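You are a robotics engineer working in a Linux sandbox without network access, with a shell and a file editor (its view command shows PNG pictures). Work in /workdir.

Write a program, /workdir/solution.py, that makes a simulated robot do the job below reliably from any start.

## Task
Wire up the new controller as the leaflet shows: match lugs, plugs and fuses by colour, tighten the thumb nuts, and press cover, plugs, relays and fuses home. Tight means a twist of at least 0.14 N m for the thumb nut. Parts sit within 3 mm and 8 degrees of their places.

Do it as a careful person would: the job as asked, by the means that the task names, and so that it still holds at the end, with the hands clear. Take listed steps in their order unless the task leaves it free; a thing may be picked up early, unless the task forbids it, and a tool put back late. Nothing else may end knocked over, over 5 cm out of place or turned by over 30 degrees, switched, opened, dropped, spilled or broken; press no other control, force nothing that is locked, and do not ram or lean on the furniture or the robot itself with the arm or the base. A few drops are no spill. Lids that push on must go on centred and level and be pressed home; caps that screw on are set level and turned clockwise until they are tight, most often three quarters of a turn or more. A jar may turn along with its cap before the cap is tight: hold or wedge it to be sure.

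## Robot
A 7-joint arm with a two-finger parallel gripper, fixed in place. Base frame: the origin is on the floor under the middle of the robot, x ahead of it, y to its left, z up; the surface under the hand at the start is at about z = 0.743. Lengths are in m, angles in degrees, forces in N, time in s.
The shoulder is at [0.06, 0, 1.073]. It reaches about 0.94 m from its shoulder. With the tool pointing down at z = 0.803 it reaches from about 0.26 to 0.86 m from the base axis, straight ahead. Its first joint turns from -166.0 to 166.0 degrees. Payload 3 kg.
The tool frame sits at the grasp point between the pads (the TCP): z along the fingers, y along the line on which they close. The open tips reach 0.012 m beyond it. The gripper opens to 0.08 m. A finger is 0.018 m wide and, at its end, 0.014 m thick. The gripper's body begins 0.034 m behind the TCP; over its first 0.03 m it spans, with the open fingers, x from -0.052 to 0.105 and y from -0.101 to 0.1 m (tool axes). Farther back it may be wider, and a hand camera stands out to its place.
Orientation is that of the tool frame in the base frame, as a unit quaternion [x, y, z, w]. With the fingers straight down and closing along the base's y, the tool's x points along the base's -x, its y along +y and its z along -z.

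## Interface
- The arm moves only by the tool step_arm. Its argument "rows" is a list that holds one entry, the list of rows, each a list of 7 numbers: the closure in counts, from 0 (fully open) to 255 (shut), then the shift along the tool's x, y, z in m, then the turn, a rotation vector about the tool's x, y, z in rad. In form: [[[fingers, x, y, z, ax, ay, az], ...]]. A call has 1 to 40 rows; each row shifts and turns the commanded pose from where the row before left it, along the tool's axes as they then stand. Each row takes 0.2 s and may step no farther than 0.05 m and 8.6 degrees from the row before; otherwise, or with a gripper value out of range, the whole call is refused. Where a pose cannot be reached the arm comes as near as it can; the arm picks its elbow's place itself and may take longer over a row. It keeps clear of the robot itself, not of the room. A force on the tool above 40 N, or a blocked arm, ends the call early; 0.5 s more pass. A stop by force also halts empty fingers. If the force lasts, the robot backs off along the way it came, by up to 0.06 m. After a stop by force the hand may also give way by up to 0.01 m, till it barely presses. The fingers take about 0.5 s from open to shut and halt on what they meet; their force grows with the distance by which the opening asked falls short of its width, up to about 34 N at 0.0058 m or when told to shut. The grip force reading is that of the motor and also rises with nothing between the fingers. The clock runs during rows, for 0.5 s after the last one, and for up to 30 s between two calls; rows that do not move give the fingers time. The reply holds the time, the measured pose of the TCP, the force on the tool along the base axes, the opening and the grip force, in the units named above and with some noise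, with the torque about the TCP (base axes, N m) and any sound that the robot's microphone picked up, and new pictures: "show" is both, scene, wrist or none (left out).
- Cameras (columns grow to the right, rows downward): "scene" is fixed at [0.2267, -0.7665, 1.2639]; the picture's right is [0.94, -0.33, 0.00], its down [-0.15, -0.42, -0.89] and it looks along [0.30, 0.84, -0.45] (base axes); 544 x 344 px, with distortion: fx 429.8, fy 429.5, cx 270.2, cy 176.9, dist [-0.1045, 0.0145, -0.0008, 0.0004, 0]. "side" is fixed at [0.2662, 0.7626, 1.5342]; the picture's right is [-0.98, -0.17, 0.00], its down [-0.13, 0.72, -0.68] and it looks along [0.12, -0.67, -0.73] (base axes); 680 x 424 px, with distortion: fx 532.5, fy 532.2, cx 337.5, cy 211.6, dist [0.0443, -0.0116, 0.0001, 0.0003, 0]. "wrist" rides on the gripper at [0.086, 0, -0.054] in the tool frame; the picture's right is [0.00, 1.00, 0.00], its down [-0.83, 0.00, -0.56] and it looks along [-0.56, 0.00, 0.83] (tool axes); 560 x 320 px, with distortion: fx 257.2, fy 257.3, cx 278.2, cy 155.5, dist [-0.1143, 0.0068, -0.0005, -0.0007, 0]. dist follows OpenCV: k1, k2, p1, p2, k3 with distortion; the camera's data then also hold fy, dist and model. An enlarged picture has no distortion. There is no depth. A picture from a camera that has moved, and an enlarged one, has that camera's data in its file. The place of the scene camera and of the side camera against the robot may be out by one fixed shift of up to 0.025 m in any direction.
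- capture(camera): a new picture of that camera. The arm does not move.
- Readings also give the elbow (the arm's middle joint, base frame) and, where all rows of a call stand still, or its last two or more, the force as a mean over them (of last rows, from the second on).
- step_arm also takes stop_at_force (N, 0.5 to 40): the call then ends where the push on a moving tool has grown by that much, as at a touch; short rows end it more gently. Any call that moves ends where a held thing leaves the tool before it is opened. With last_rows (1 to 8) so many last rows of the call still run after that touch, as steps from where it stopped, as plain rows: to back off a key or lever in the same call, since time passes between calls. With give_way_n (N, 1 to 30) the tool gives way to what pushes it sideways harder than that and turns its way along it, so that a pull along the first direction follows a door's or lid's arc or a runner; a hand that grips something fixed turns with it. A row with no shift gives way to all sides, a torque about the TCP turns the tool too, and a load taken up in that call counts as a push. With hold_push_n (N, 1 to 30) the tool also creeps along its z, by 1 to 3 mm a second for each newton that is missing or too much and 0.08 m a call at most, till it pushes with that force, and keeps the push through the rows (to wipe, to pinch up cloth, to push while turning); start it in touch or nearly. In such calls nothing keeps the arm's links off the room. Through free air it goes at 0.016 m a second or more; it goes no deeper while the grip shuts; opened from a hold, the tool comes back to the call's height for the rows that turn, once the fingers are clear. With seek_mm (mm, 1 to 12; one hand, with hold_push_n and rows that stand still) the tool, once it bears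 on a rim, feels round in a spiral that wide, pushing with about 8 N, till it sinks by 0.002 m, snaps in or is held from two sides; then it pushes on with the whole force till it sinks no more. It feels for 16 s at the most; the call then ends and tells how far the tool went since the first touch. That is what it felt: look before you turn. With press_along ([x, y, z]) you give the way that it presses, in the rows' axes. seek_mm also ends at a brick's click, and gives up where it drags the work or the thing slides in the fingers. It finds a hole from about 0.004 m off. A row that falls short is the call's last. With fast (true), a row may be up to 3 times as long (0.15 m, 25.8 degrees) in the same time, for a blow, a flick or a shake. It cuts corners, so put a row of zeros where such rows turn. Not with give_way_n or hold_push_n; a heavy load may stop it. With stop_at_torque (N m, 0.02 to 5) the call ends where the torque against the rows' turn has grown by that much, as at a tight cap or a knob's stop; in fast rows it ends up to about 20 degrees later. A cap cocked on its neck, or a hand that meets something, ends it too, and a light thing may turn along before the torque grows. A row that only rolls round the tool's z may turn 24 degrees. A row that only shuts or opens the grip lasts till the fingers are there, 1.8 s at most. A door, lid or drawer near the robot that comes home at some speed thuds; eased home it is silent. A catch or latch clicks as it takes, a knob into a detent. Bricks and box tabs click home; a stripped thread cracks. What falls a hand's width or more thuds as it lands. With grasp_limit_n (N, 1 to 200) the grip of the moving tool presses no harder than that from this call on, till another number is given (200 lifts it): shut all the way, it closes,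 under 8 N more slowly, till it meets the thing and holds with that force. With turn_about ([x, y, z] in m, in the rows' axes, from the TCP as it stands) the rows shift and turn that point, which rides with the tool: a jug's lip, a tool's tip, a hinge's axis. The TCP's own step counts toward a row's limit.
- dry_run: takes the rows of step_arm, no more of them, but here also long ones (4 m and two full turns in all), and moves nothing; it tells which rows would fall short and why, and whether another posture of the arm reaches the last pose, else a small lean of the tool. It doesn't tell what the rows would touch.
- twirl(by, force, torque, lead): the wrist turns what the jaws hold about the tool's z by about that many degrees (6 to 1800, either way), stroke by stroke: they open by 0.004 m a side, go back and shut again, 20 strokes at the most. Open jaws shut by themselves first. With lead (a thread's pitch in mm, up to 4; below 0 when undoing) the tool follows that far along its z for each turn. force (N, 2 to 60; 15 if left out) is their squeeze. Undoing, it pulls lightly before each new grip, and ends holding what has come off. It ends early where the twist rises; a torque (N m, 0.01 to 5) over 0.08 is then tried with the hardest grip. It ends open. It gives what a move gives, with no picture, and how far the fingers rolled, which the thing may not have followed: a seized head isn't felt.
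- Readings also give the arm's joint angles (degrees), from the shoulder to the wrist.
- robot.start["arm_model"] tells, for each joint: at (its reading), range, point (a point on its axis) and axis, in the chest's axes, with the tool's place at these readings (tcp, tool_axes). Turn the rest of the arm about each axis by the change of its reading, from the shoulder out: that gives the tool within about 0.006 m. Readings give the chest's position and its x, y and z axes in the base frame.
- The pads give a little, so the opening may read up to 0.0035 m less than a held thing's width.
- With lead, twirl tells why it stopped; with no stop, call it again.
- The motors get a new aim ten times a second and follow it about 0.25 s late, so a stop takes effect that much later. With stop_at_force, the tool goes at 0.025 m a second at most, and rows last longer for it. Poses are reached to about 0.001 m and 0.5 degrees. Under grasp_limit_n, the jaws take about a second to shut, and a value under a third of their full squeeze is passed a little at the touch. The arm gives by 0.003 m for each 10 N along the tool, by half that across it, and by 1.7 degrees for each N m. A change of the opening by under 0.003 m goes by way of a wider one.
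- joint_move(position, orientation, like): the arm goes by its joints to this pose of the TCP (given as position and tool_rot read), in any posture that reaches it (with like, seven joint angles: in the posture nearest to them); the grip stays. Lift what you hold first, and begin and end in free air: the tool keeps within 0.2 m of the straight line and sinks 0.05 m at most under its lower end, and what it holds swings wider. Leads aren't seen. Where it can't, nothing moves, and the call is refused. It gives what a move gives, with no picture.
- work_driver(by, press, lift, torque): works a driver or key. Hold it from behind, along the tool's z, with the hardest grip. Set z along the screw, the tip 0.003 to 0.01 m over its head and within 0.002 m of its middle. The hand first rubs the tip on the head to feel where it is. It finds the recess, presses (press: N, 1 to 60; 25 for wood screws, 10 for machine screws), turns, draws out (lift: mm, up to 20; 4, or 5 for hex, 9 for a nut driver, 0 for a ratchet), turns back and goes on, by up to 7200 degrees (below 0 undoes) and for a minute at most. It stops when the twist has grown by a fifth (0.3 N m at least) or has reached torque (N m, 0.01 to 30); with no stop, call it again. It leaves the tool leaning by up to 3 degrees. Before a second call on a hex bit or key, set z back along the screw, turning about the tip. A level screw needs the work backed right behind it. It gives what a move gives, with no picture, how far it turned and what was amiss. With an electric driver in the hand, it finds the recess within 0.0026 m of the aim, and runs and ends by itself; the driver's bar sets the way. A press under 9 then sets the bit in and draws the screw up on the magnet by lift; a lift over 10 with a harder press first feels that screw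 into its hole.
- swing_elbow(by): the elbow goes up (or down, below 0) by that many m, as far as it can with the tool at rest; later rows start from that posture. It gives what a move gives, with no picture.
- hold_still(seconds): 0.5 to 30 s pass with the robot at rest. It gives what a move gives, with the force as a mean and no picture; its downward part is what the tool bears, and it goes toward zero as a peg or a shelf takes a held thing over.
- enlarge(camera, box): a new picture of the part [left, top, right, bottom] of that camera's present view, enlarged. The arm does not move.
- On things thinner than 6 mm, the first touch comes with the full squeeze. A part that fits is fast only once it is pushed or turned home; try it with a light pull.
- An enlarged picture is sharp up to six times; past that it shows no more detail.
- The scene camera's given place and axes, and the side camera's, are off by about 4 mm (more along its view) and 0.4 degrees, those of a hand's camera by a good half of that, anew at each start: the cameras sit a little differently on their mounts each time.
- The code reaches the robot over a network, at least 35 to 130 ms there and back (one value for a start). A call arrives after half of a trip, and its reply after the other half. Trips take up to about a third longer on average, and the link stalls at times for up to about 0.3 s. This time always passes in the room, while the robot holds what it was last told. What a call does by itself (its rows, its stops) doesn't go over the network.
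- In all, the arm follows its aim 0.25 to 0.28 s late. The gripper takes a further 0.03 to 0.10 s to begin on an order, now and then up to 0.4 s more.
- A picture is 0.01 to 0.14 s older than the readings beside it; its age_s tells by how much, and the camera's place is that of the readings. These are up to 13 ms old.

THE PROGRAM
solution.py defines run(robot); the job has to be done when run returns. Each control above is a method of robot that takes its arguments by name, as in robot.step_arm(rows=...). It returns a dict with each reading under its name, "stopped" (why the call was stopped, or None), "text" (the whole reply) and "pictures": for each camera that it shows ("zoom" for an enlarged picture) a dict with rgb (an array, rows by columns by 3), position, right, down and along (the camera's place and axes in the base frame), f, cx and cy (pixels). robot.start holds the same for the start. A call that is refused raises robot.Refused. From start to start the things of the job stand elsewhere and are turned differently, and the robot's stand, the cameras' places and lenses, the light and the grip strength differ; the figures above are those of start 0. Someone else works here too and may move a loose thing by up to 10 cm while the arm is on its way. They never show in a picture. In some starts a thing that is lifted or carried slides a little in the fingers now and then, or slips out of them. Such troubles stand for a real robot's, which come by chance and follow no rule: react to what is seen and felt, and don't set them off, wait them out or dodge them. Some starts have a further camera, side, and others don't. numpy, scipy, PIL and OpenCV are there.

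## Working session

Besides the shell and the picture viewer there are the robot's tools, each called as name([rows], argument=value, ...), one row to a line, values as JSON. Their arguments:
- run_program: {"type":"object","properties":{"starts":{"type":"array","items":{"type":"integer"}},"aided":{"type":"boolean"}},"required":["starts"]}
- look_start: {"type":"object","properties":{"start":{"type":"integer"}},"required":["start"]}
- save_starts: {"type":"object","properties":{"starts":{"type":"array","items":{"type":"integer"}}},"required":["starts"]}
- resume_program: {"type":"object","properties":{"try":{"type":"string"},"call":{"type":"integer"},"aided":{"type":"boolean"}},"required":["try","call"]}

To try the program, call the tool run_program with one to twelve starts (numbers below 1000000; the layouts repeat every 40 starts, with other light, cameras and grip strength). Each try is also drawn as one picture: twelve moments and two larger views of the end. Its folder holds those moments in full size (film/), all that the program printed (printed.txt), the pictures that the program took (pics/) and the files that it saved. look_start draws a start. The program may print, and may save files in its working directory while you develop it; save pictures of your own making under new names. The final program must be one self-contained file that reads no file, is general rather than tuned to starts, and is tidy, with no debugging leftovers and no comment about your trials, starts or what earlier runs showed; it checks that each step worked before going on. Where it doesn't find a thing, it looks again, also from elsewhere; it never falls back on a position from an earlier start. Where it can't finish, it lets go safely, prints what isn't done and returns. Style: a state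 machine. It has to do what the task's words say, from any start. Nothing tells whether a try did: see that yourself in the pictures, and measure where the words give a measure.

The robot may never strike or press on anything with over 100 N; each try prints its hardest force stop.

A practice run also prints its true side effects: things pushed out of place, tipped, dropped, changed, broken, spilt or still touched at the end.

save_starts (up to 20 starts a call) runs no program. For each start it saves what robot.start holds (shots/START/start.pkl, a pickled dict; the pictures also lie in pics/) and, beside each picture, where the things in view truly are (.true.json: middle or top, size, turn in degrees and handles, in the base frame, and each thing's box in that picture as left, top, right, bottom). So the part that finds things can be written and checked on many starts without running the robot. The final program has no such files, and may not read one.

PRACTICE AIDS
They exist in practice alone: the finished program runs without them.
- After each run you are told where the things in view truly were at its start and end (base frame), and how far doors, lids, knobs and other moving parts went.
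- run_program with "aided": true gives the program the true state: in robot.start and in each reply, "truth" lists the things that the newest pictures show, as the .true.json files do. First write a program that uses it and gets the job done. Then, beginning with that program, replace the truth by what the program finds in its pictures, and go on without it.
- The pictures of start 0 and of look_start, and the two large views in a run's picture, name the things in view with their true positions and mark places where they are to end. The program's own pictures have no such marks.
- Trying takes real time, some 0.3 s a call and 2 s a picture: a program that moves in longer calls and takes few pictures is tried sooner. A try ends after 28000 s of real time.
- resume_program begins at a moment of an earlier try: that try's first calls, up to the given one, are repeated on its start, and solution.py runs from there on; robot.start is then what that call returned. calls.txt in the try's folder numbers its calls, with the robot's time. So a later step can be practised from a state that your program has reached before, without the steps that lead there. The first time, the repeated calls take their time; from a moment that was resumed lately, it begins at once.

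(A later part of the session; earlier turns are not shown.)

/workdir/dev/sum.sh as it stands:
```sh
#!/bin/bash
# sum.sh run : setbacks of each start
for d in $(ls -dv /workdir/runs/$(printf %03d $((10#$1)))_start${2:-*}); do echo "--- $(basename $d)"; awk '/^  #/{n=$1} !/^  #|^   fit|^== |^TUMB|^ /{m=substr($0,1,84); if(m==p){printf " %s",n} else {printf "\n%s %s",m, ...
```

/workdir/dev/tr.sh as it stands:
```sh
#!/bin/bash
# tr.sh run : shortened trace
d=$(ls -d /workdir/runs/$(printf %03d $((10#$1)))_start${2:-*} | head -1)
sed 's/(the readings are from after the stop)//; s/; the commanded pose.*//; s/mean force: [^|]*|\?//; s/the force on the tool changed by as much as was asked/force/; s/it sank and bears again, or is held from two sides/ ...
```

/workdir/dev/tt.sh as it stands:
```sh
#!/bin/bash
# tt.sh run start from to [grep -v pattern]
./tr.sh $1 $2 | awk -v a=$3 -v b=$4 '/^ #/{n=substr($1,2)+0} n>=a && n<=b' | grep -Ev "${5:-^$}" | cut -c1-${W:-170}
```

run_program(starts=[80,84,86,87,89,93,96,97,101,105,110,114])

```text
start 80: the program ran to its end; ended at 676 s after 352 calls; force stops 2, the hardest at 40 N; side effects: none; picture: runs/022_start80/film.png
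truly, at the start (base frame, m): red power lug middle [0.617, 0.283, 0.749], turned -115.0 degrees; yellow power lug middle [0.568, 0.274, 0.748], turned -90.0 degrees; green power lug middle [0.51, 0.258, 0.748], turned -90.0 degrees; blue power lug middle [0.471, 0.248, 0.748], turned -87.0 degrees; black power lug middle [0.441, 0.16, 0.748], turned -89.0 degrees; thumb nut middle [0.281, 0.378, 0.75], turned -94.0 degrees; thumb nut middle [0.308, 0.342, 0.75], turned -90.0 degrees; thumb nut middle [0.285, 0.272, 0.75], turned -87.0 degrees; thumb nut middle [0.29, 0.228, 0.75], turned -19.0 degrees; thumb nut middle [0.282, 0.092, 0.75], turned 155.0 degrees; terminal cover middle [0.577, 0.38, 0.752], turned -1.0 degrees; white throttle plug middle [0.485, -0.187, 0.749], turned -2.0 degrees; orange hall plug middle [0.55, -0.175, 0.749], turned 5.0 degrees; purple brake plug middle [0.606, -0.207, 0.749], turned 0.0 degrees; power relay middle [0.37, 0.37, 0.765], turned -90.0 degrees; power relay middle [0.373, 0.304, 0.765], turned 178.0 degrees
truly, at the end (base frame, m): red power lug middle [0.617, 0.283, 0.749], turned -115.0 degrees; yellow power lug middle [0.568, 0.274, 0.748], turned -90.0 degrees; green power lug middle [0.51, 0.258, 0.748], turned -90.0 degrees; blue power lug middle [0.471, 0.248, 0.748], turned -87.0 degrees; black power lug middle [0.393, -0.034, 0.761], turned 0.0 degrees; thumb nut middle [0.281, 0.378, 0.75], turned -94.0 degrees; thumb nut middle [0.308, 0.342, 0.75], turned -90.0 degrees; thumb nut middle [0.285, 0.272, 0.75], turned -87.0 degrees; thumb nut middle [0.375, -0.034, 0.772], turned 66.0 degrees; thumb nut middle [0.282, 0.092, 0.75], turned 155.0 degrees; terminal cover middle [0.375, 0.05, 0.777], turned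 -90.0 degrees; white throttle plug middle [0.487, -0.199, 0.749], turned -16.0 degrees; orange hall plug middle [0.556, -0.186, 0.749], turned -12.0 degrees; purple brake plug middle [0.606, -0.207, 0.749], turned 0.0 degrees; power relay middle [0.335, -0.108, 0.774], turned -90.0 degrees; power relay middle [0.335, -0.165, 0.774], turned -90.0 degrees

start 84: the program ran to its end; ended at 480 s after 263 calls; force stops 0; side effects: none; picture: runs/022_start84/film.png
truly, at the start (base frame, m): red power lug middle [0.432, 0.715, 0.748], turned -66.0 degrees; yellow power lug middle [0.379, 0.678, 0.748], turned -44.0 degrees; green power lug middle [0.359, 0.642, 0.748], turned -49.0 degrees; blue power lug middle [0.357, 0.593, 0.748], turned -45.0 degrees; black power lug middle [0.353, 0.549, 0.748], turned -45.0 degrees; thumb nut middle [0.118, 0.6, 0.75], turned -43.0 degrees; thumb nut middle [0.151, 0.562, 0.75], turned 50.0 degrees; thumb nut middle [0.189, 0.541, 0.75], turned -42.0 degrees; thumb nut middle [0.227, 0.48, 0.75], turned -37.0 degrees; thumb nut middle [0.239, 0.437, 0.75], turned 36.0 degrees; terminal cover middle [0.266, 0.792, 0.752], turned 68.0 degrees; white throttle plug middle [0.643, 0.336, 0.749], turned 42.0 degrees; orange hall plug middle [0.711, 0.355, 0.749], turned 44.0 degrees; purple brake plug middle [0.767, 0.4, 0.749], turned 52.0 degrees; power relay middle [0.107, 0.659, 0.754], turned 3.0 degrees; power relay middle [0.217, 0.589, 0.765], turned -45.0 degrees
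truly, at the end (base frame, m): red power lug middle [0.432, 0.715, 0.748], turned -66.0 degrees; yellow power lug middle [0.379, 0.678, 0.748], turned -44.0 degrees; green power lug middle [0.359, 0.642, 0.748], turned -49.0 degrees; blue power lug middle [0.357, 0.593, 0.748], turned -45.0 degrees; black power lug middle [0.479, 0.36, 0.761], turned 45.0 degrees; thumb nut middle [0.118, 0.6, 0.75], turned -43.0 degrees; thumb nut middle [0.151, 0.562, 0.75], turned 50.0 degrees; thumb nut middle [0.189, 0.541, 0.75], turned -42.0 degrees; thumb nut middle [0.227, 0.48, 0.75], turned -37.0 degrees; thumb nut middle [0.466, 0.347, 0.772], turned 30.0 degrees; terminal cover middle [0.407, 0.407, 0.777], turned -45.0 degrees; white throttle plug middle [0.67, 0.318, 0.749], turned 23.0 degrees; orange hall plug middle [0.712, 0.354, 0.749], turned 40.0 degrees; purple brake plug middle [0.767, 0.4, 0.749], turned 52.0 degrees; power relay middle [0.53, 0.226, 0.774], turned -45.0 degrees; power relay middle [0.49, 0.266, 0.775], turned -45.0 degrees

start 86: the program ran to its end; ended at 755 s after 401 calls; force stops 3, the hardest at 40 N; side effects: none; picture: runs/022_start86/film.png
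truly, at the start (base frame, m): red power lug middle [0.496, 0.533, 0.748], turned 59.0 degrees; yellow power lug middle [0.402, 0.543, 0.748], turned -49.0 degrees; green power lug middle [0.4, 0.49, 0.748], turned -39.0 degrees; blue power lug middle [0.347, 0.46, 0.748], turned -41.0 degrees; black power lug middle [0.385, 0.389, 0.748], turned -52.0 degrees; thumb nut middle [0.124, 0.454, 0.75], turned -49.0 degrees; thumb nut middle [0.103, 0.415, 0.75], turned 66.0 degrees; thumb nut middle [0.195, 0.392, 0.75], turned 76.0 degrees; thumb nut middle [0.176, 0.34, 0.75], turned 86.0 degrees; thumb nut middle [0.227, 0.326, 0.75], turned -94.0 degrees; terminal cover middle [0.287, 0.634, 0.752], turned -143.0 degrees; white throttle plug middle [0.657, 0.184, 0.749], turned 50.0 degrees; orange hall plug middle [0.703, 0.197, 0.749], turned 41.0 degrees; purple brake plug middle [0.744, 0.281, 0.749], turned 50.0 degrees; power relay middle [0.177, 0.488, 0.765], turned -45.0 degrees; power relay middle [0.217, 0.448, 0.765], turned -45.0 degrees
truly, at the end (base frame, m): red power lug middle [0.496, 0.533, 0.748], turned 59.0 degrees; yellow power lug middle [0.402, 0.543, 0.748], turned -49.0 degrees; green power lug middle [0.4, 0.49, 0.748], turned -40.0 degrees; blue power lug middle [0.347, 0.46, 0.748], turned -41.0 degrees; black power lug middle [0.479, 0.219, 0.761], turned 45.0 degrees; thumb nut middle [0.124, 0.454, 0.75], turned -49.0 degrees; thumb nut middle [0.103, 0.415, 0.75], turned 66.0 degrees; thumb nut middle [0.195, 0.392, 0.75], turned 76.0 degrees; thumb nut middle [0.176, 0.34, 0.75], turned 86.0 degrees; thumb nut middle [0.466, 0.206, 0.772], turned -101.0 degrees; terminal cover middle [0.407, 0.265, 0.777], turned -45.0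 degrees; white throttle plug middle [0.657, 0.184, 0.749], turned 50.0 degrees; orange hall plug middle [0.703, 0.197, 0.749], turned 41.0 degrees; purple brake plug middle [0.744, 0.281, 0.749], turned 50.0 degrees; power relay middle [0.489, 0.124, 0.775], turned -45.0 degrees; power relay middle [0.53, 0.084, 0.775], turned -45.0 degrees

start 87: the program ran to its end; ended at 763 s after 386 calls; force stops 1, the hardest at 42 N; side effects: none; picture: runs/022_start87/film.png
truly, at the start (base frame, m): red power lug middle [0.416, 0.468, 0.748], turned 61.0 degrees; yellow power lug middle [0.396, 0.417, 0.749], turned -17.0 degrees; green power lug middle [0.333, 0.47, 0.748], turned -49.0 degrees; blue power lug middle [0.364, 0.322, 0.748], turned -52.0 degrees; black power lug middle [0.407, 0.328, 0.749], turned 48.0 degrees; thumb nut middle [0.071, 0.398, 0.75], turned -53.0 degrees; thumb nut middle [0.109, 0.354, 0.75], turned -43.0 degrees; thumb nut middle [0.145, 0.385, 0.75], turned 66.0 degrees; thumb nut middle [0.137, 0.328, 0.75], turned -51.0 degrees; thumb nut middle [0.217, 0.258, 0.75], turned 119.0 degrees; terminal cover middle [0.33, 0.696, 0.752], turned 71.0 degrees; white throttle plug middle [0.634, 0.126, 0.749], turned 48.0 degrees; orange hall plug middle [0.669, 0.162, 0.749], turned 43.0 degrees; purple brake plug middle [0.701, 0.236, 0.749], turned 41.0 degrees; power relay middle [0.188, 0.51, 0.76], turned -93.0 degrees; power relay middle [0.182, 0.412, 0.765], turned -45.0 degrees
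truly, at the end (base frame, m): red power lug middle [0.416, 0.468, 0.748], turned 61.0 degrees; yellow power lug middle [0.396, 0.418, 0.749], turned -18.0 degrees; green power lug middle [0.332, 0.471, 0.748], turned -48.0 degrees; blue power lug middle [0.439, 0.232, 0.754], turned -12.0 degrees; black power lug middle [0.445, 0.183, 0.761], turned 44.0 degrees; thumb nut middle [0.071, 0.398, 0.75], turned -53.0 degrees; thumb nut middle [0.109, 0.354, 0.75], turned -43.0 degrees; thumb nut middle [0.145, 0.385, 0.75], turned 66.0 degrees; thumb nut middle [0.137, 0.328, 0.75], turned -51.0 degrees; thumb nut middle [0.431, 0.17, 0.772], turned 86.0 degrees; terminal cover middle [0.371, 0.23, 0.777], turned -45.0 degrees; white throttle plug middle [0.634, 0.126, 0.749], turned 48.0 degrees; orange hall plug middle [0.669, 0.162, 0.749], turned 43.0 degrees; purple brake plug middle [0.701, 0.236, 0.749], turned 41.0 degrees; power relay middle [0.495, 0.049, 0.775], turned -45.0 degrees; power relay middle [0.454, 0.089, 0.775], turned -45.0 degrees

start 89: the program ran to its end; ended at 587 s after 315 calls; force stops 0; side effects: none; picture: runs/022_start89/film.png
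truly, at the start (base frame, m): red power lug middle [0.432, 0.503, 0.749], turned 121.0 degrees; yellow power lug middle [0.398, 0.524, 0.748], turned -49.0 degrees; green power lug middle [0.373, 0.487, 0.748], turned -45.0 degrees; blue power lug middle [0.348, 0.465, 0.748], turned -47.0 degrees; black power lug middle [0.384, 0.397, 0.748], turned -39.0 degrees; thumb nut middle [0.091, 0.449, 0.75], turned -121.0 degrees; thumb nut middle [0.128, 0.411, 0.75], turned -45.0 degrees; thumb nut middle [0.182, 0.398, 0.75], turned -41.0 degrees; thumb nut middle [0.202, 0.309, 0.75], turned -60.0 degrees; thumb nut middle [0.244, 0.333, 0.75], turned -45.0 degrees; terminal cover middle [0.344, 0.64, 0.752], turned 51.0 degrees; white throttle plug middle [0.651, 0.165, 0.749], turned 46.0 degrees; orange hall plug middle [0.677, 0.236, 0.749], turned 43.0 degrees; purple brake plug middle [0.75, 0.282, 0.749], turned 46.0 degrees; power relay middle [0.094, 0.483, 0.754], turned 5.0 degrees; power relay middle [0.217, 0.448, 0.765], turned -45.0 degrees
truly, at the end (base frame, m): red power lug middle [0.432, 0.503, 0.749], turned 121.0 degrees; yellow power lug middle [0.398, 0.524, 0.748], turned -49.0 degrees; green power lug middle [0.373, 0.487, 0.748], turned -45.0 degrees; blue power lug middle [0.349, 0.464, 0.748], turned -50.0 degrees; black power lug middle [0.48, 0.218, 0.761], turned 41.0 degrees; thumb nut middle [0.091, 0.449, 0.75], turned -121.0 degrees; thumb nut middle [0.128, 0.411, 0.75], turned -45.0 degrees; thumb nut middle [0.182, 0.398, 0.75], turned -41.0 degrees; thumb nut middle [0.202, 0.309, 0.75], turned -60.0 degrees; thumb nut middle [0.466, 0.206, 0.772], turned 46.0 degrees; terminal cover middle [0.407, 0.265, 0.778], turned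 -45.0 degrees; white throttle plug middle [0.662, 0.157, 0.749], turned 31.0 degrees; orange hall plug middle [0.693, 0.233, 0.749], turned 21.0 degrees; purple brake plug middle [0.75, 0.282, 0.749], turned 46.0 degrees; power relay middle [0.53, 0.085, 0.774], turned -45.0 degrees; power relay middle [0.49, 0.125, 0.775], turned -45.0 degrees

start 93: the program ran to its end; ended at 528 s after 283 calls; force stops 0; side effects: none; picture: runs/022_start93/film.png
truly, at the start (base frame, m): red power lug middle [0.477, 0.432, 0.749], turned -91.0 degrees; yellow power lug middle [0.416, 0.504, 0.748], turned -42.0 degrees; green power lug middle [0.423, 0.446, 0.748], turned -44.0 degrees; blue power lug middle [0.413, 0.406, 0.748], turned -47.0 degrees; black power lug middle [0.392, 0.375, 0.748], turned -46.0 degrees; thumb nut middle [0.153, 0.415, 0.75], turned -47.0 degrees; thumb nut middle [0.211, 0.379, 0.75], turned -41.0 degrees; thumb nut middle [0.201, 0.318, 0.75], turned -11.0 degrees; thumb nut middle [0.256, 0.313, 0.75], turned 127.0 degrees; thumb nut middle [0.26, 0.254, 0.75], turned -162.0 degrees; terminal cover middle [0.322, 0.578, 0.752], turned -148.0 degrees; white throttle plug middle [0.679, 0.167, 0.749], turned 42.0 degrees; orange hall plug middle [0.741, 0.178, 0.749], turned 47.0 degrees; purple brake plug middle [0.797, 0.218, 0.749], turned 50.0 degrees; power relay middle [0.212, 0.453, 0.765], turned -45.0 degrees; power relay middle [0.252, 0.412, 0.765], turned -45.0 degrees
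truly, at the end (base frame, m): red power lug middle [0.477, 0.432, 0.749], turned -91.0 degrees; yellow power lug middle [0.416, 0.504, 0.748], turned -42.0 degrees; green power lug middle [0.423, 0.446, 0.748], turned -44.0 degrees; blue power lug middle [0.413, 0.406, 0.748], turned -47.0 degrees; black power lug middle [0.514, 0.184, 0.761], turned 46.0 degrees; thumb nut middle [0.501, 0.17, 0.772], turned 9.0 degrees; thumb nut middle [0.211, 0.379, 0.75], turned -41.0 degrees; thumb nut middle [0.201, 0.318, 0.75], turned -11.0 degrees; thumb nut middle [0.256, 0.313, 0.75], turned 127.0 degrees; thumb nut middle [0.26, 0.254, 0.75], turned -162.0 degrees; terminal cover middle [0.442, 0.23, 0.777], turned -45.0 degrees; white throttle plug middle [0.708, 0.15, 0.749], turned 23.0 degrees; orange hall plug middle [0.742, 0.177, 0.749], turned 43.0 degrees; purple brake plug middle [0.797, 0.218, 0.749], turned 50.0 degrees; power relay middle [0.525, 0.089, 0.775], turned -45.0 degrees; power relay middle [0.565, 0.049, 0.775], turned -45.0 degrees

start 96: the program ran to its end; ended at 542 s after 295 calls; force stops 0; side effects: none; picture: runs/022_start96/film.png
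truly, at the start (base frame, m): red power lug middle [0.472, 0.47, 0.748], turned 104.0 degrees; yellow power lug middle [0.437, 0.51, 0.748], turned -51.0 degrees; green power lug middle [0.404, 0.489, 0.748], turned -47.0 degrees; blue power lug middle [0.42, 0.415, 0.748], turned -46.0 degrees; black power lug middle [0.402, 0.37, 0.748], turned -42.0 degrees; thumb nut middle [0.142, 0.388, 0.75], turned -148.0 degrees; thumb nut middle [0.172, 0.431, 0.75], turned 74.0 degrees; thumb nut middle [0.207, 0.343, 0.75], turned -37.0 degrees; thumb nut middle [0.254, 0.323, 0.75], turned -18.0 degrees; thumb nut middle [0.313, 0.233, 0.75], turned -60.0 degrees; terminal cover middle [0.378, 0.666, 0.752], turned 70.0 degrees; white throttle plug middle [0.691, 0.185, 0.749], turned 43.0 degrees; orange hall plug middle [0.756, 0.172, 0.749], turned 44.0 degrees; purple brake plug middle [0.796, 0.226, 0.749], turned 48.0 degrees; power relay middle [0.224, 0.533, 0.754], turned -126.0 degrees; power relay middle [0.252, 0.412, 0.765], turned -45.0 degrees
truly, at the end (base frame, m): red power lug middle [0.472, 0.47, 0.748], turned 104.0 degrees; yellow power lug middle [0.437, 0.51, 0.748], turned -51.0 degrees; green power lug middle [0.404, 0.489, 0.748], turned -47.0 degrees; blue power lug middle [0.42, 0.415, 0.748], turned -46.0 degrees; black power lug middle [0.514, 0.184, 0.761], turned 45.0 degrees; thumb nut middle [0.142, 0.388, 0.75], turned -148.0 degrees; thumb nut middle [0.172, 0.431, 0.75], turned 74.0 degrees; thumb nut middle [0.501, 0.17, 0.772], turned -99.0 degrees; thumb nut middle [0.254, 0.323, 0.75], turned -18.0 degrees; thumb nut middle [0.313, 0.233, 0.75], turned -60.0 degrees; terminal cover middle [0.442, 0.23, 0.777], turned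 135.0 degrees; white throttle plug middle [0.725, 0.169, 0.749], turned 23.0 degrees; orange hall plug middle [0.756, 0.172, 0.749], turned 43.0 degrees; purple brake plug middle [0.796, 0.226, 0.749], turned 48.0 degrees; power relay middle [0.565, 0.05, 0.775], turned -43.0 degrees; power relay middle [0.525, 0.089, 0.775], turned -45.0 degrees

start 97: the program ran to its end; ended at 537 s after 281 calls; force stops 0; side effects: none; picture: runs/022_start97/film.png
truly, at the start (base frame, m): red power lug middle [0.459, 0.633, 0.748], turned 44.0 degrees; yellow power lug middle [0.371, 0.618, 0.748], turned -39.0 degrees; green power lug middle [0.367, 0.568, 0.748], turned -39.0 degrees; blue power lug middle [0.341, 0.536, 0.748], turned -44.0 degrees; black power lug middle [0.377, 0.469, 0.748], turned -50.0 degrees; thumb nut middle [0.155, 0.505, 0.75], turned -46.0 degrees; thumb nut middle [0.107, 0.488, 0.75], turned 22.0 degrees; thumb nut middle [0.184, 0.469, 0.75], turned 12.0 degrees; thumb nut middle [0.197, 0.419, 0.75], turned -58.0 degrees; thumb nut middle [0.247, 0.363, 0.75], turned -11.0 degrees; terminal cover middle [0.339, 0.754, 0.752], turned 31.0 degrees; white throttle plug middle [0.662, 0.28, 0.749], turned 39.0 degrees; orange hall plug middle [0.72, 0.282, 0.749], turned 47.0 degrees; purple brake plug middle [0.752, 0.309, 0.749], turned 41.0 degrees; power relay middle [0.234, 0.626, 0.76], turned -21.0 degrees; power relay middle [0.223, 0.589, 0.755], turned 152.0 degrees
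truly, at the end (base frame, m): red power lug middle [0.459, 0.633, 0.748], turned 44.0 degrees; yellow power lug middle [0.371, 0.618, 0.748], turned -39.0 degrees; green power lug middle [0.367, 0.568, 0.748], turned -39.0 degrees; blue power lug middle [0.341, 0.536, 0.748], turned -44.0 degrees; black power lug middle [0.479, 0.29, 0.761], turned 45.0 degrees; thumb nut middle [0.155, 0.505, 0.75], turned -46.0 degrees; thumb nut middle [0.107, 0.488, 0.75], turned 22.0 degrees; thumb nut middle [0.184, 0.469, 0.75], turned 12.0 degrees; thumb nut middle [0.197, 0.419, 0.75], turned -58.0 degrees; thumb nut middle [0.466, 0.276, 0.772], turned 45.0 degrees; terminal cover middle [0.407, 0.336, 0.777], turned 135.0 degrees; white throttle plug middle [0.685, 0.269, 0.749], turned 18.0 degrees; orange hall plug middle [0.721, 0.282, 0.749], turned 46.0 degrees; purple brake plug middle [0.752, 0.309, 0.749], turned 41.0 degrees; power relay middle [0.49, 0.196, 0.775], turned -45.0 degrees; power relay middle [0.53, 0.156, 0.774], turned -45.0 degrees

start 101: the program ran to its end; ended at 457 s after 241 calls; force stops 0; side effects: none; picture: runs/022_start101/film.png
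truly, at the start (base frame, m): red power lug middle [0.397, 0.591, 0.748], turned -42.0 degrees; yellow power lug middle [0.35, 0.573, 0.748], turned -47.0 degrees; green power lug middle [0.346, 0.528, 0.748], turned -46.0 degrees; blue power lug middle [0.318, 0.507, 0.748], turned -50.0 degrees; black power lug middle [0.337, 0.432, 0.748], turned -47.0 degrees; thumb nut middle [0.084, 0.488, 0.75], turned -35.0 degrees; thumb nut middle [0.117, 0.46, 0.75], turned -45.0 degrees; thumb nut middle [0.131, 0.405, 0.75], turned -39.0 degrees; thumb nut middle [0.184, 0.347, 0.75], turned -18.0 degrees; thumb nut middle [0.249, 0.297, 0.75], turned -120.0 degrees; terminal cover middle [0.301, 0.678, 0.752], turned 45.0 degrees; white throttle plug middle [0.634, 0.199, 0.749], turned 50.0 degrees; orange hall plug middle [0.676, 0.239, 0.749], turned 38.0 degrees; purple brake plug middle [0.687, 0.29, 0.749], turned 48.0 degrees; power relay middle [0.141, 0.523, 0.765], turned -45.0 degrees; power relay middle [0.182, 0.483, 0.765], turned -45.0 degrees
truly, at the end (base frame, m): red power lug middle [0.397, 0.591, 0.748], turned -42.0 degrees; yellow power lug middle [0.35, 0.573, 0.748], turned -47.0 degrees; green power lug middle [0.346, 0.528, 0.748], turned -46.0 degrees; blue power lug middle [0.318, 0.507, 0.748], turned -50.0 degrees; black power lug middle [0.443, 0.254, 0.761], turned 45.0 degrees; thumb nut middle [0.084, 0.488, 0.75], turned -35.0 degrees; thumb nut middle [0.117, 0.46, 0.75], turned -45.0 degrees; thumb nut middle [0.431, 0.241, 0.772], turned 28.0 degrees; thumb nut middle [0.184, 0.347, 0.75], turned -18.0 degrees; thumb nut middle [0.249, 0.297, 0.75], turned -120.0 degrees; terminal cover middle [0.371, 0.301, 0.777], turned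 -45.0 degrees; white throttle plug middle [0.636, 0.198, 0.749], turned 46.0 degrees; orange hall plug middle [0.677, 0.239, 0.749], turned 37.0 degrees; purple brake plug middle [0.687, 0.29, 0.749], turned 47.0 degrees; power relay middle [0.455, 0.16, 0.774], turned -45.0 degrees; power relay middle [0.495, 0.12, 0.775], turned -45.0 degrees

start 105: the program ran to its end; ended at 576 s after 300 calls; force stops 0; side effects: none; picture: runs/022_start105/film.png
truly, at the start (base frame, m): red power lug middle [0.391, 0.51, 0.749], turned -145.0 degrees; yellow power lug middle [0.34, 0.568, 0.749], turned 34.0 degrees; green power lug middle [0.321, 0.537, 0.749], turned -54.0 degrees; blue power lug middle [0.316, 0.496, 0.748], turned -43.0 degrees; black power lug middle [0.313, 0.451, 0.748], turned -46.0 degrees; thumb nut middle [0.098, 0.49, 0.75], turned -45.0 degrees; thumb nut middle [0.066, 0.435, 0.75], turned 68.0 degrees; thumb nut middle [0.129, 0.448, 0.75], turned -57.0 degrees; thumb nut middle [0.183, 0.364, 0.75], turned -57.0 degrees; thumb nut middle [0.224, 0.301, 0.75], turned 41.0 degrees; terminal cover middle [0.376, 0.737, 0.752], turned 34.0 degrees; white throttle plug middle [0.619, 0.253, 0.749], turned 51.0 degrees; orange hall plug middle [0.665, 0.265, 0.749], turned 42.0 degrees; purple brake plug middle [0.684, 0.306, 0.749], turned 50.0 degrees; power relay middle [0.141, 0.523, 0.765], turned -45.0 degrees; power relay middle [0.182, 0.483, 0.765], turned -45.0 degrees
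truly, at the end (base frame, m): red power lug middle [0.391, 0.51, 0.749], turned -145.0 degrees; yellow power lug middle [0.34, 0.568, 0.749], turned 34.0 degrees; green power lug middle [0.321, 0.537, 0.749], turned -54.0 degrees; blue power lug middle [0.316, 0.496, 0.748], turned -43.0 degrees; black power lug middle [0.443, 0.254, 0.761], turned 45.0 degrees; thumb nut middle [0.098, 0.49, 0.75], turned -45.0 degrees; thumb nut middle [0.066, 0.435, 0.75], turned 68.0 degrees; thumb nut middle [0.431, 0.241, 0.772], turned 7.0 degrees; thumb nut middle [0.183, 0.364, 0.75], turned -57.0 degrees; thumb nut middle [0.224, 0.301, 0.75], turned 41.0 degrees; terminal cover middle [0.371, 0.301, 0.777], turned -45.0 degrees; white throttle plug middle [0.648, 0.239, 0.749], turned 35.0 degrees; orange hall plug middle [0.666, 0.265, 0.749], turned 38.0 degrees; purple brake plug middle [0.684, 0.306, 0.749], turned 49.0 degrees; power relay middle [0.454, 0.16, 0.775], turned -45.0 degrees; power relay middle [0.495, 0.12, 0.775], turned -45.0 degrees

start 110: the program ran to its end; ended at 664 s after 345 calls; force stops 1, the hardest at 51 N; side effects: none; picture: runs/022_start110/film.png
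truly, at the start (base frame, m): red power lug middle [0.521, 0.528, 0.748], turned 53.0 degrees; yellow power lug middle [0.41, 0.513, 0.748], turned -37.0 degrees; green power lug middle [0.413, 0.448, 0.748], turned -46.0 degrees; blue power lug middle [0.394, 0.398, 0.748], turned -45.0 degrees; black power lug middle [0.448, 0.322, 0.748], turned 160.0 degrees; thumb nut middle [0.171, 0.411, 0.75], turned 47.0 degrees; thumb nut middle [0.137, 0.392, 0.75], turned 40.0 degrees; thumb nut middle [0.192, 0.348, 0.75], turned -60.0 degrees; thumb nut middle [0.25, 0.32, 0.75], turned -55.0 degrees; thumb nut middle [0.319, 0.193, 0.75], turned -110.0 degrees; terminal cover middle [0.348, 0.593, 0.752], turned 46.0 degrees; white throttle plug middle [0.688, 0.171, 0.749], turned 45.0 degrees; orange hall plug middle [0.724, 0.185, 0.749], turned 45.0 degrees; purple brake plug middle [0.777, 0.248, 0.749], turned 48.0 degrees; power relay middle [0.235, 0.494, 0.754], turned -115.0 degrees; power relay middle [0.252, 0.412, 0.765], turned -45.0 degrees
truly, at the end (base frame, m): red power lug middle [0.521, 0.528, 0.748], turned 53.0 degrees; yellow power lug middle [0.41, 0.513, 0.748], turned -37.0 degrees; green power lug middle [0.393, 0.424, 0.748], turned -31.0 degrees; blue power lug middle [0.394, 0.385, 0.748], turned -43.0 degrees; black power lug middle [0.463, 0.295, 0.748], turned 147.0 degrees; thumb nut middle [0.171, 0.411, 0.75], turned 47.0 degrees; thumb nut middle [0.137, 0.392, 0.75], turned 40.0 degrees; thumb nut middle [0.192, 0.348, 0.75], turned -60.0 degrees; thumb nut middle [0.25, 0.32, 0.75], turned -55.0 degrees; thumb nut middle [0.319, 0.193, 0.75], turned -110.0 degrees; terminal cover middle [0.442, 0.23, 0.777], turned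 -45.0 degrees; white throttle plug middle [0.688, 0.171, 0.749], turned 45.0 degrees; orange hall plug middle [0.724, 0.185, 0.749], turned 45.0 degrees; purple brake plug middle [0.777, 0.248, 0.749], turned 48.0 degrees; power relay middle [0.566, 0.05, 0.774], turned -44.0 degrees; power relay middle [0.525, 0.089, 0.775], turned -45.0 degrees

start 114: the program ran to its end; ended at 526 s after 294 calls; force stops 0; side effects: none; picture: runs/022_start114/film.png
truly, at the start (base frame, m): red power lug middle [0.421, 0.575, 0.749], turned 167.0 degrees; yellow power lug middle [0.344, 0.533, 0.748], turned -39.0 degrees; green power lug middle [0.307, 0.492, 0.748], turned -46.0 degrees; blue power lug middle [0.298, 0.44, 0.748], turned -42.0 degrees; black power lug middle [0.284, 0.407, 0.748], turned -45.0 degrees; thumb nut middle [0.06, 0.458, 0.75], turned -50.0 degrees; thumb nut middle [0.065, 0.379, 0.75], turned -136.0 degrees; thumb nut middle [0.116, 0.331, 0.75], turned -85.0 degrees; thumb nut middle [0.134, 0.373, 0.75], turned -57.0 degrees; thumb nut middle [0.169, 0.301, 0.75], turned 127.0 degrees; terminal cover middle [0.194, 0.647, 0.752], turned -168.0 degrees; white throttle plug middle [0.606, 0.187, 0.749], turned 40.0 degrees; orange hall plug middle [0.644, 0.218, 0.749], turned 44.0 degrees; purple brake plug middle [0.698, 0.265, 0.749], turned 46.0 degrees; power relay middle [0.106, 0.488, 0.765], turned -45.0 degrees; power relay middle [0.091, 0.422, 0.76], turned -93.0 degrees
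truly, at the end (base frame, m): red power lug middle [0.421, 0.575, 0.749], turned 167.0 degrees; yellow power lug middle [0.344, 0.533, 0.748], turned -39.0 degrees; green power lug middle [0.306, 0.492, 0.748], turned -44.0 degrees; blue power lug middle [0.297, 0.44, 0.748], turned -42.0 degrees; black power lug middle [0.408, 0.219, 0.761], turned 44.0 degrees; thumb nut middle [0.06, 0.458, 0.75], turned -50.0 degrees; thumb nut middle [0.065, 0.379, 0.75], turned -136.0 degrees; thumb nut middle [0.116, 0.331, 0.75], turned -85.0 degrees; thumb nut middle [0.134, 0.373, 0.75], turned -57.0 degrees; thumb nut middle [0.395, 0.206, 0.772], turned 82.0 degrees; terminal cover middle [0.336, 0.265, 0.778], turned 135.0 degrees; white throttle plug middle [0.608, 0.187, 0.749], turned 36.0 degrees; orange hall plug middle [0.644, 0.218, 0.749], turned 44.0 degrees; purple brake plug middle [0.698, 0.265, 0.749], turned 46.0 degrees; power relay middle [0.419, 0.125, 0.775], turned -45.0 degrees; power relay middle [0.459, 0.085, 0.775], turned -45.0 degrees
```

```bash
cd /workdir/dev && cp -r ../src /tmp/src_022 && ./sum.sh 22
```

```text
--- 022_start80
cover: it is not home yet #134 #150
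cover: stopped in row 10: the arm was blocked; the commanded pose is now the measure #156
cover: it is not home yet #164 #180
green fuse: the fingers do not hold it as planned #259
The controller is wired up. #352
--- 022_start84
The controller is wired up. #263
--- 022_start86
green fuse: stopped in row 3: the held thing left the tool; the commanded pose is no #197 #215
green fuse: stopped in row 3: the force on the tool passed its limit at 40 N (the re #234 #257
green fuse: the fingers do not hold it as planned #279
SKIPPED green fuse #281
orange fuse: it is not home yet #313
orange fuse: the fingers do not hold it as planned #324
orange fuse: it is not seen at its seat #330
orange fuse: there was no room to grip it #345
The controller is wired up. #401
--- 022_start87
black lug: stopped in row 5: the force on the tool passed its limit at 42 N (the rea #32
relay 1: it does not go in #230 #238
The controller is wired up. #386
--- 022_start89
The controller is wired up. #315
--- 022_start93
green fuse: it is no longer where it was seen #195 #205 #217 #229 #241
SKIPPED green fuse #243
The controller is wired up. #283
--- 022_start96
green fuse: there was no room to grip it #187
The controller is wired up. #295
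--- 022_start97
relay 2: it is no longer where it was seen #175
The controller is wired up. #281
--- 022_start101
The controller is wired up. #241
--- 022_start105
green fuse: it is no longer where it was seen #188 #200 #212 #224 #238
SKIPPED green fuse #240
The controller is wired up. #300
--- 022_start110
black lug: stopped in row 6: the force on the tool passed its limit at 51 N (the rea #28
black lug: the fingers meet something beside it #53 #90 #129 #167
SKIPPED black lug #169
green fuse: it is no longer where it was seen #258
The controller is wired up. #345
--- 022_start114
The controller is wired up. #294
```

```bash
cd /workdir/dev && W=175 ./tt.sh 22 80 118 190 'view|look<|settle' | head -70
```

```text
 #120 t207 touch<reach_down p[201.6 329.9 20. ] y179 l0 d[0.2 0.1 -0.3] F[-0.1 -0.3 0.4] w52.9/0 
 #121 t209 pick_up p[201.7 329.9 20. ] y179 l0 d[0.3 0.1 -0.3] F[-0.3 0.7 1. ] w43.5/46 
 #122 t210 pick_up p[200.1 329.1 49.6] y179 l0 d[-1.2 -0.7 -0.7] F[-0.6 -0.2 -0.7] w43.5/45 
 #123 t216 travel<carry p[-0.7 1.4 65.2] y90 l0 d[-0.8 1.7 -0.1] F[0.2 0.6 -1.5] w43.5/45 
 fit pose_in_hand q0.93 at[-0.6 0.8 65.2] moved[0.2 -1. -0.3 -0.3 -0.5 0.2]
 fit pose_in_hand q0.93 at[-0.5 0.2 65.2] moved[0.2 -0.9 0.4 -0.2 -0.3 0.2]
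== put_in cover (after call 124, cpu 10)
 #127 t236 seek<install p[0.7 -3.1 46.2] y92 l2 d[0. 0. 0.] F[-14.6 -0.3 11.2] w43.7/45 went: [0.0006, -0.0035, -0.0008]
 #128 t241 seek<install p[-0. -4.4 46.4] y95 l1 d[0. 0. 0.] F[1.6 -1.3 -0.7] w44.6/45 went: [-0.0006, -0.001, 0.0001] | stop 8: sank
 #129 t242 let_go<install p[0.2 -4.1 45.6] y95 l2 d[0.2 0.3 -0.8] F[0.5 0.5 0.1] w50.8/0 
 #130 t243 let_go<install p[-0.7 -3.2 75.6] y95 l1 d[-0.7 1.2 -0.8] F[0.1 -0.3 0.8] w50.8/0 
== check cover (after call 130, cpu 10)
 #131 t247 travel<look_at_seat p[6.7 1.5 116.1] y0 l10 d[0.5 1.5 -0.9] F[0.2 0.3 -0.1] w50.8/0 
 fit look_at_seat q0.98 at[0.4 -0.1 48. ] moved[0.4 -0.1 -0.1 0.5 2.7 -0. ]
 #133 t250 travel<look_at_seat p[2.5 6.1 115.6] y71 l10 d[0.4 0.3 -1.4] F[-0.1 -0.7 0.2] w50.8/0 
 fit look_at_seat q0.98 at[-0.7 -0. 50.4] moved[-0.7 -0. 0.8 -0.9 -0.4 -0.2]
cover: it is not home yet
== plan cover (after call 134, cpu 11)
 route cost 1.7 w44/54 y90 l-0 m25 -> seat y90 l0 m25 coil None
== approach cover (after call 134, cpu 11)
 #135 t252 travel<approach p[1.1 -0.5 95.9] y91 l0 d[0.6 -0.5 -2.1] F[-0.4 -0.1 0.3] w53.7/0 
 fit approach q0.99 at[0.6 0.2 47.4] moved[0.1 0.2 -0.6 -0. -1. 0.1]
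 fit approach q0.90 at[0.7 -0.7 47.7] moved[0.1 -0.8 0.2 0.2 0.9 0. ]
== pick_up cover (after call 136, cpu 12)
 #139 t257 touch<reach_down p[0.2 -0.8 48.8] y90 l0 d[-0.5 -0.1 1.2] F[0.8 0.5 -0.5] w53.7/0 
 #140 t258 pick_up p[0.1 -0.9 48.8] y90 l0 d[-0.6 -0.2 1.2] F[-0.3 0.1 0.5] w43.5/45 
== put_in cover (after call 140, cpu 12)
 #143 t274 seek<install p[-0.2 -2.3 48.2] y89 l0 d[0. 0. 0.] F[-0.2 -0.1 1.7] w43.4/45 went: [-0.0004, -0.0022, -0.0006] | stop 8: the force on the tool passed its limit at 40
 #144 t275 seek<install p[-0.1 -2.4 48.3] y89 l0 d[0. 0. 0.] F[0.6 -0.2 0.3] w43.4/46 stop 2: the force on the tool passed its limit at 40 N 
 #145 t276 let_go<install p[-0. -2.4 47.8] y89 l1 d[0.1 -0. -0.5] F[1. -0.3 -0.1] w49.3/0 
 #146 t277 let_go<install p[-0.2 -3.1 77.6] y89 l0 d[-0.1 -0.7 -0.7] F[-0.4 -0.7 0.5] w49.3/0 
== check cover (after call 146, cpu 12)
 #147 t281 travel<look_at_seat p[5.8 -0.2 115.7] y0 l10 d[-0.3 -0.2 -1.3] F[0.4 0.3 -0.8] w49.3/0 
 fit look_at_seat q0.99 at[0.4 -0. 48. ] moved[0.4 -0. -0.1 0.6 2.7 0. ]
 #149 t283 travel<look_at_seat p[2.7 4.7 115.6] y70 l10 d[0.6 -1.1 -1.4] F[-0.9 0.2 0.1] w49.3/0 
 fit look_at_seat q0.96 at[-0.7 -0. 50.5] moved[-0.7 -0. 1.4 -0.8 -0.5 -0.2]
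cover: it is not home yet
== plan cover (after call 150, cpu 13)
 route cost 1.7 w44/54 y-90 l1 m25 -> seat y90 l0 m25 coil None
== approach cover (after call 150, cpu 13)
 #151 t290 travel<approach p[1.1 -0.6 97.6] y-90 l1 d[0.7 -0.6 -0.3] F[0.5 -0.8 0. ] w53.4/0 
 fit approach q1.00 at[-0.1 0.3 47.5] moved[-0.5 0.3 -0.5 -0.1 -1.4 -0. ]
 fit approach q0.87 at[0.2 -0. 48.2] moved[0.3 -0.3 0.7 0.1 1.7 0. ]
== pick_up cover (after call 152, cpu 13)
 #154 t293 touch<reach_down p[-0. -0.2 47.7] y-90 l1 d[-0.2 -0.2 -0.4] F[-0.7 0.6 0. ] w53.4/0 
 #155 t294 pick_up p[-0. -0.3 47.8] y-90 l1 d[-0.2 -0.3 -0.3] F[-0.6 0.1 0.6] w43.3/45 
== put_in cover (after call 155, cpu 13)
cover: stop 10: the arm was blocked
== recover cover (after call 156, cpu 13)
 #157 t298 touch<let_go_safely p[0.8 8.5 52.5] y229 l3 d[0. 0. 0.] F[-0.7 2.7 2.2] w71.6/44 stop 2: force
 #158 t300 let_go<let_go_safely p[0.5 10. 53.3] y232 l3 d[-0.3 1.5 0.8] F[0.5 -0.1 -0.8] w79.4/0 out of reach, approached as far as the arm can: row 1 (row 1: the arm can't ta
 #159 t301 let_go<let_go_safely p[0.4 6.3 81.3] y232 l3 d[-0.4 -2.2 -1.2] F[-0.4 -0.2 -0.7] w79.4/0 
== check cover (after call 159, cpu 13)
 #160 t303 travel<look_at_seat p[3. 6.4 97.5] y199 l1 d[-3.2 6.4 -19.5] F[0.2 0.7 0.2] w79.4/0 out of reach, approached as far as the arm can: row 6 (row 6: joint 7 at its end
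 #161 t308 travel<look_at_seat p[6.1 -0.7 116.6] y0 l10 d[-0.1 -0.7 -0.4] F[-0.2 -0.4 0.2] w79.4/0 
 fit look_at_seat q0.99 at[0.5 -0. 47.9] moved[0.5 -0. -0.2 0.6 2.6 -0.1]
 #163 t311 travel<look_at_seat p[2.6 4.8 117.1] y70 l10 d[0.5 -1. 0.1] F[-0.2 0.1 0.7] w79.4/0 
 fit look_at_seat q0.97 at[-0.7 -0. 50.8] moved[-0.7 -0. 1.2 -1. -0.3 -0.3]
cover: it is not home yet
== plan cover (after call 164, cpu 14)
 route cost 4.1 w44/54 y90 l19 m25 -> seat y90 l20 m24 coil None
== approach cover (after call 164, cpu 14)
 #165 t314 travel<approach p[1.2 0.5 97.4] y90 l20 d[0.6 -0.5 -0.3] F[0.4 0.4 -0.4] w53.4/0 
 fit approach q1.00 at[0.5 -1.2 47.2] moved[0.1 -1.2 -0.7 -0.2 -2.1 -0. ]
 fit approach q0.89 at[0.7 -0.3 47.6] moved[0.2 0.9 0.4 0.2 2. 0. ]
== pick_up cover (after call 166, cpu 14)
 #169 t318 touch<reach_down p[-0. 0.6 48.6] y90 l20 d[-0.7 -0.1 1.2] F[0.6 1.1 0.6] w53.4/0 
 #170 t320 pick_up p[-0. 0.6 48.7] y90 l20 d[-0.7 -0.1 1.3] F[0.4 0.3 -0.2] w43.2/45 
== put_in cover (after call 170, cpu 14)
 #172 t339 seek<install p[0.1 0.5 48. ] y90 l20 d[0. 0. 0.] F[2.1 -10.5 9.1] w43.2/46 went: [-0.0002, 0.0001, -0.0006]
```

```bash
cd /workdir/dev && for s in 84 86 87 89 93 96 97 101 105 110 114; do ./tr.sh 22 $s | awk '/^== put_in cover/{f=1} f&&/seek|fit look_at/{print} f&&/fit look_at/{exit}' | cut -c1-200; done
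```

```text
 #129 t234 seek<install p[0.4 0.9 46.3] y90 l9 d[0. 0. 0.] F[-0.1 0.3 0.4] w43.6/33 went: [-0.0004, 0.0001, -0.0007] | heard: snap | stop 8: sank
 fit look_at_seat q0.99 at[0.3 -0. 45.4] moved[0.3 -0. 0.3 -0.1 2. -0. ]
 #128 t226 seek<install p[0.4 -0.3 46.3] y90 l0 d[0. 0. 0.] F[0.4 0.1 1.4] w43.3/32 went: [0.0001, -0.0004, -0.0061] | stop 8: sank
 #129 t228 seek<install p[0.2 -0.3 46.5] y90 l0 d[0. 0. 0.] F[-0.5 1.3 -0.6] w43.3/32 went: [-0.0001, 0.0001, 0.0002] | stop 7: sank
 fit look_at_seat q0.99 at[0.1 0. 45.1] moved[0.1 0. -0.5 0.3 1.7 0.2]
 #197 t352 seek<install p[0.1 1.5 47.1] y90 l1 d[0. 0. 0.] F[0.4 0.2 -0.4] w43.2/40 went: [-0.0001, 0.0002, -0.0007] | stop 8: sank
 #198 t354 seek<install p[0.1 1.5 47.1] y90 l1 d[0. 0. 0.] F[0.6 0.4 -0.6] w43.2/39 went: [-0.0001, 0.0, 0.0002] | stop 7: sank
 fit look_at_seat q0.99 at[0.4 -0. 45.3] moved[0.4 -0. 0.7 0.2 1.9 0.2]
 #112 t207 seek<install p[-0.1 0.7 54.2] y90 l0 d[0. 0. 0.] F[0.5 0.1 0.4] w43.4/41 went: [-0.0002, 0.0001, -0.0007] | stop 8: sank
 #113 t209 seek<install p[0.1 0.8 54.9] y90 l0 d[0. 0. 0.] F[0.1 -0.2 2.5] w43.4/40 went: [0.0, 0.0002, 0.0009] | stop 7: sank
 fit look_at_seat q0.99 at[0.3 -0. 46.6] moved[0.3 -0. 0.5 -0.1 2. -0.2]
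 #131 t219 seek<install p[0.1 25.2 45.5] y90 l0 d[0. 0. 0.] F[0.4 1. 2.8] w43.3/31 went: [-0.0002, 0.0001, -0.0007] | heard: snap | stop 8: sank
 fit look_at_seat q1.00 at[0.3 0. 45.5] moved[0.3 0. 0.4 -0.1 1.6 0.1]
 #127 t224 seek<install p[-0.2 -2.9 45.4] y90 l1 d[0. 0. 0.] F[0.4 -0.4 -0.9] w43.6/43 went: [0.0019, -0.0024, -0.0079] | stop 8: sank
 #128 t226 seek<install p[-0. -3. 45.3] y90 l1 d[0. 0. 0.] F[-0.2 0.2 -0.1] w43.6/43 went: [-0.0001, -0.0003, 0.0] | stop 8: sank
 fit look_at_seat q1.00 at[0.3 -0.1 45.3] moved[0.3 -0.1 0.7 0. 2. 0. ]
 #125 t216 seek<install p[-0. -3.1 45.3] y90 l10 d[0. 0. 0.] F[0.1 0.5 0. ] w43.6/37 went: [0.002, -0.0027, -0.0078] | stop 8: sank
 #126 t218 seek<install p[0.1 -3.1 45.2] y90 l10 d[0. 0. 0.] F[-0.1 0.4 -0.6] w43.6/37 went: [-0.0001, 0.0, 0.0001] | stop 7: sank
 fit look_at_seat q0.99 at[0.2 -0. 45.3] moved[0.2 -0. 0.7 -0. 1.8 0. ]
 #125 t230 seek<install p[0.1 23.7 46.4] y90 l1 d[0. 0. 0.] F[-1.1 0.4 3.1] w43.2/36 went: [0.0, 0.0004, -0.0007] | heard: snap | stop 8: sank
 fit look_at_seat q0.99 at[0.3 -0. 45.6] moved[0.3 -0. 0.5 0. 1.7 0.1]
 #126 t223 seek<install p[0.2 1.4 55.7] y90 l0 d[0. 0. 0.] F[0.3 0.3 -0.2] w42.7/37 went: [-0.0003, 0.0002, -0.0065] | stop 8: sank
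 #127 t225 seek<install p[0.1 1.3 55.5] y90 l0 d[0. 0. 0.] F[-0.1 0.8 -1.2] w42.7/36 went: [0.0, 0.0, 0.0] | stop 7: sank
 fit look_at_seat q0.97 at[0.4 -0. 45.4] moved[0.4 -0. -0.2 0.1 2. -0. ]
 #187 t357 seek<install p[0.2 0.3 55.7] y90 l0 d[0. 0. 0.] F[1.1 0. 0.9] w43.1/27 went: [-0.0002, 0.0, -0.0016] | heard: snap | stop 8: sank
 fit look_at_seat q1.00 at[0.4 -0. 45.7] moved[0.4 -0. 0.1 0. 1.9 -0.1]
 #144 t262 seek<install p[-0.2 0.1 46.6] y90 l0 d[0. 0. 0.] F[0.4 0.2 -0.2] w43.5/39 went: [-0.0008, -0.0003, -0.0062] | stop 8: sank
 #145 t264 seek<install p[-0.2 -0.1 46.3] y90 l2 d[0. 0. 0.] F[-0.7 -0.1 -1. ] w43.5/39 went: [0.0002, -0.0003, -0.0001] | stop 8: sank
 fit look_at_seat q0.98 at[0.3 -0. 47. ] moved[0.3 -0. -0.1 0. 2.1 0. ]
```

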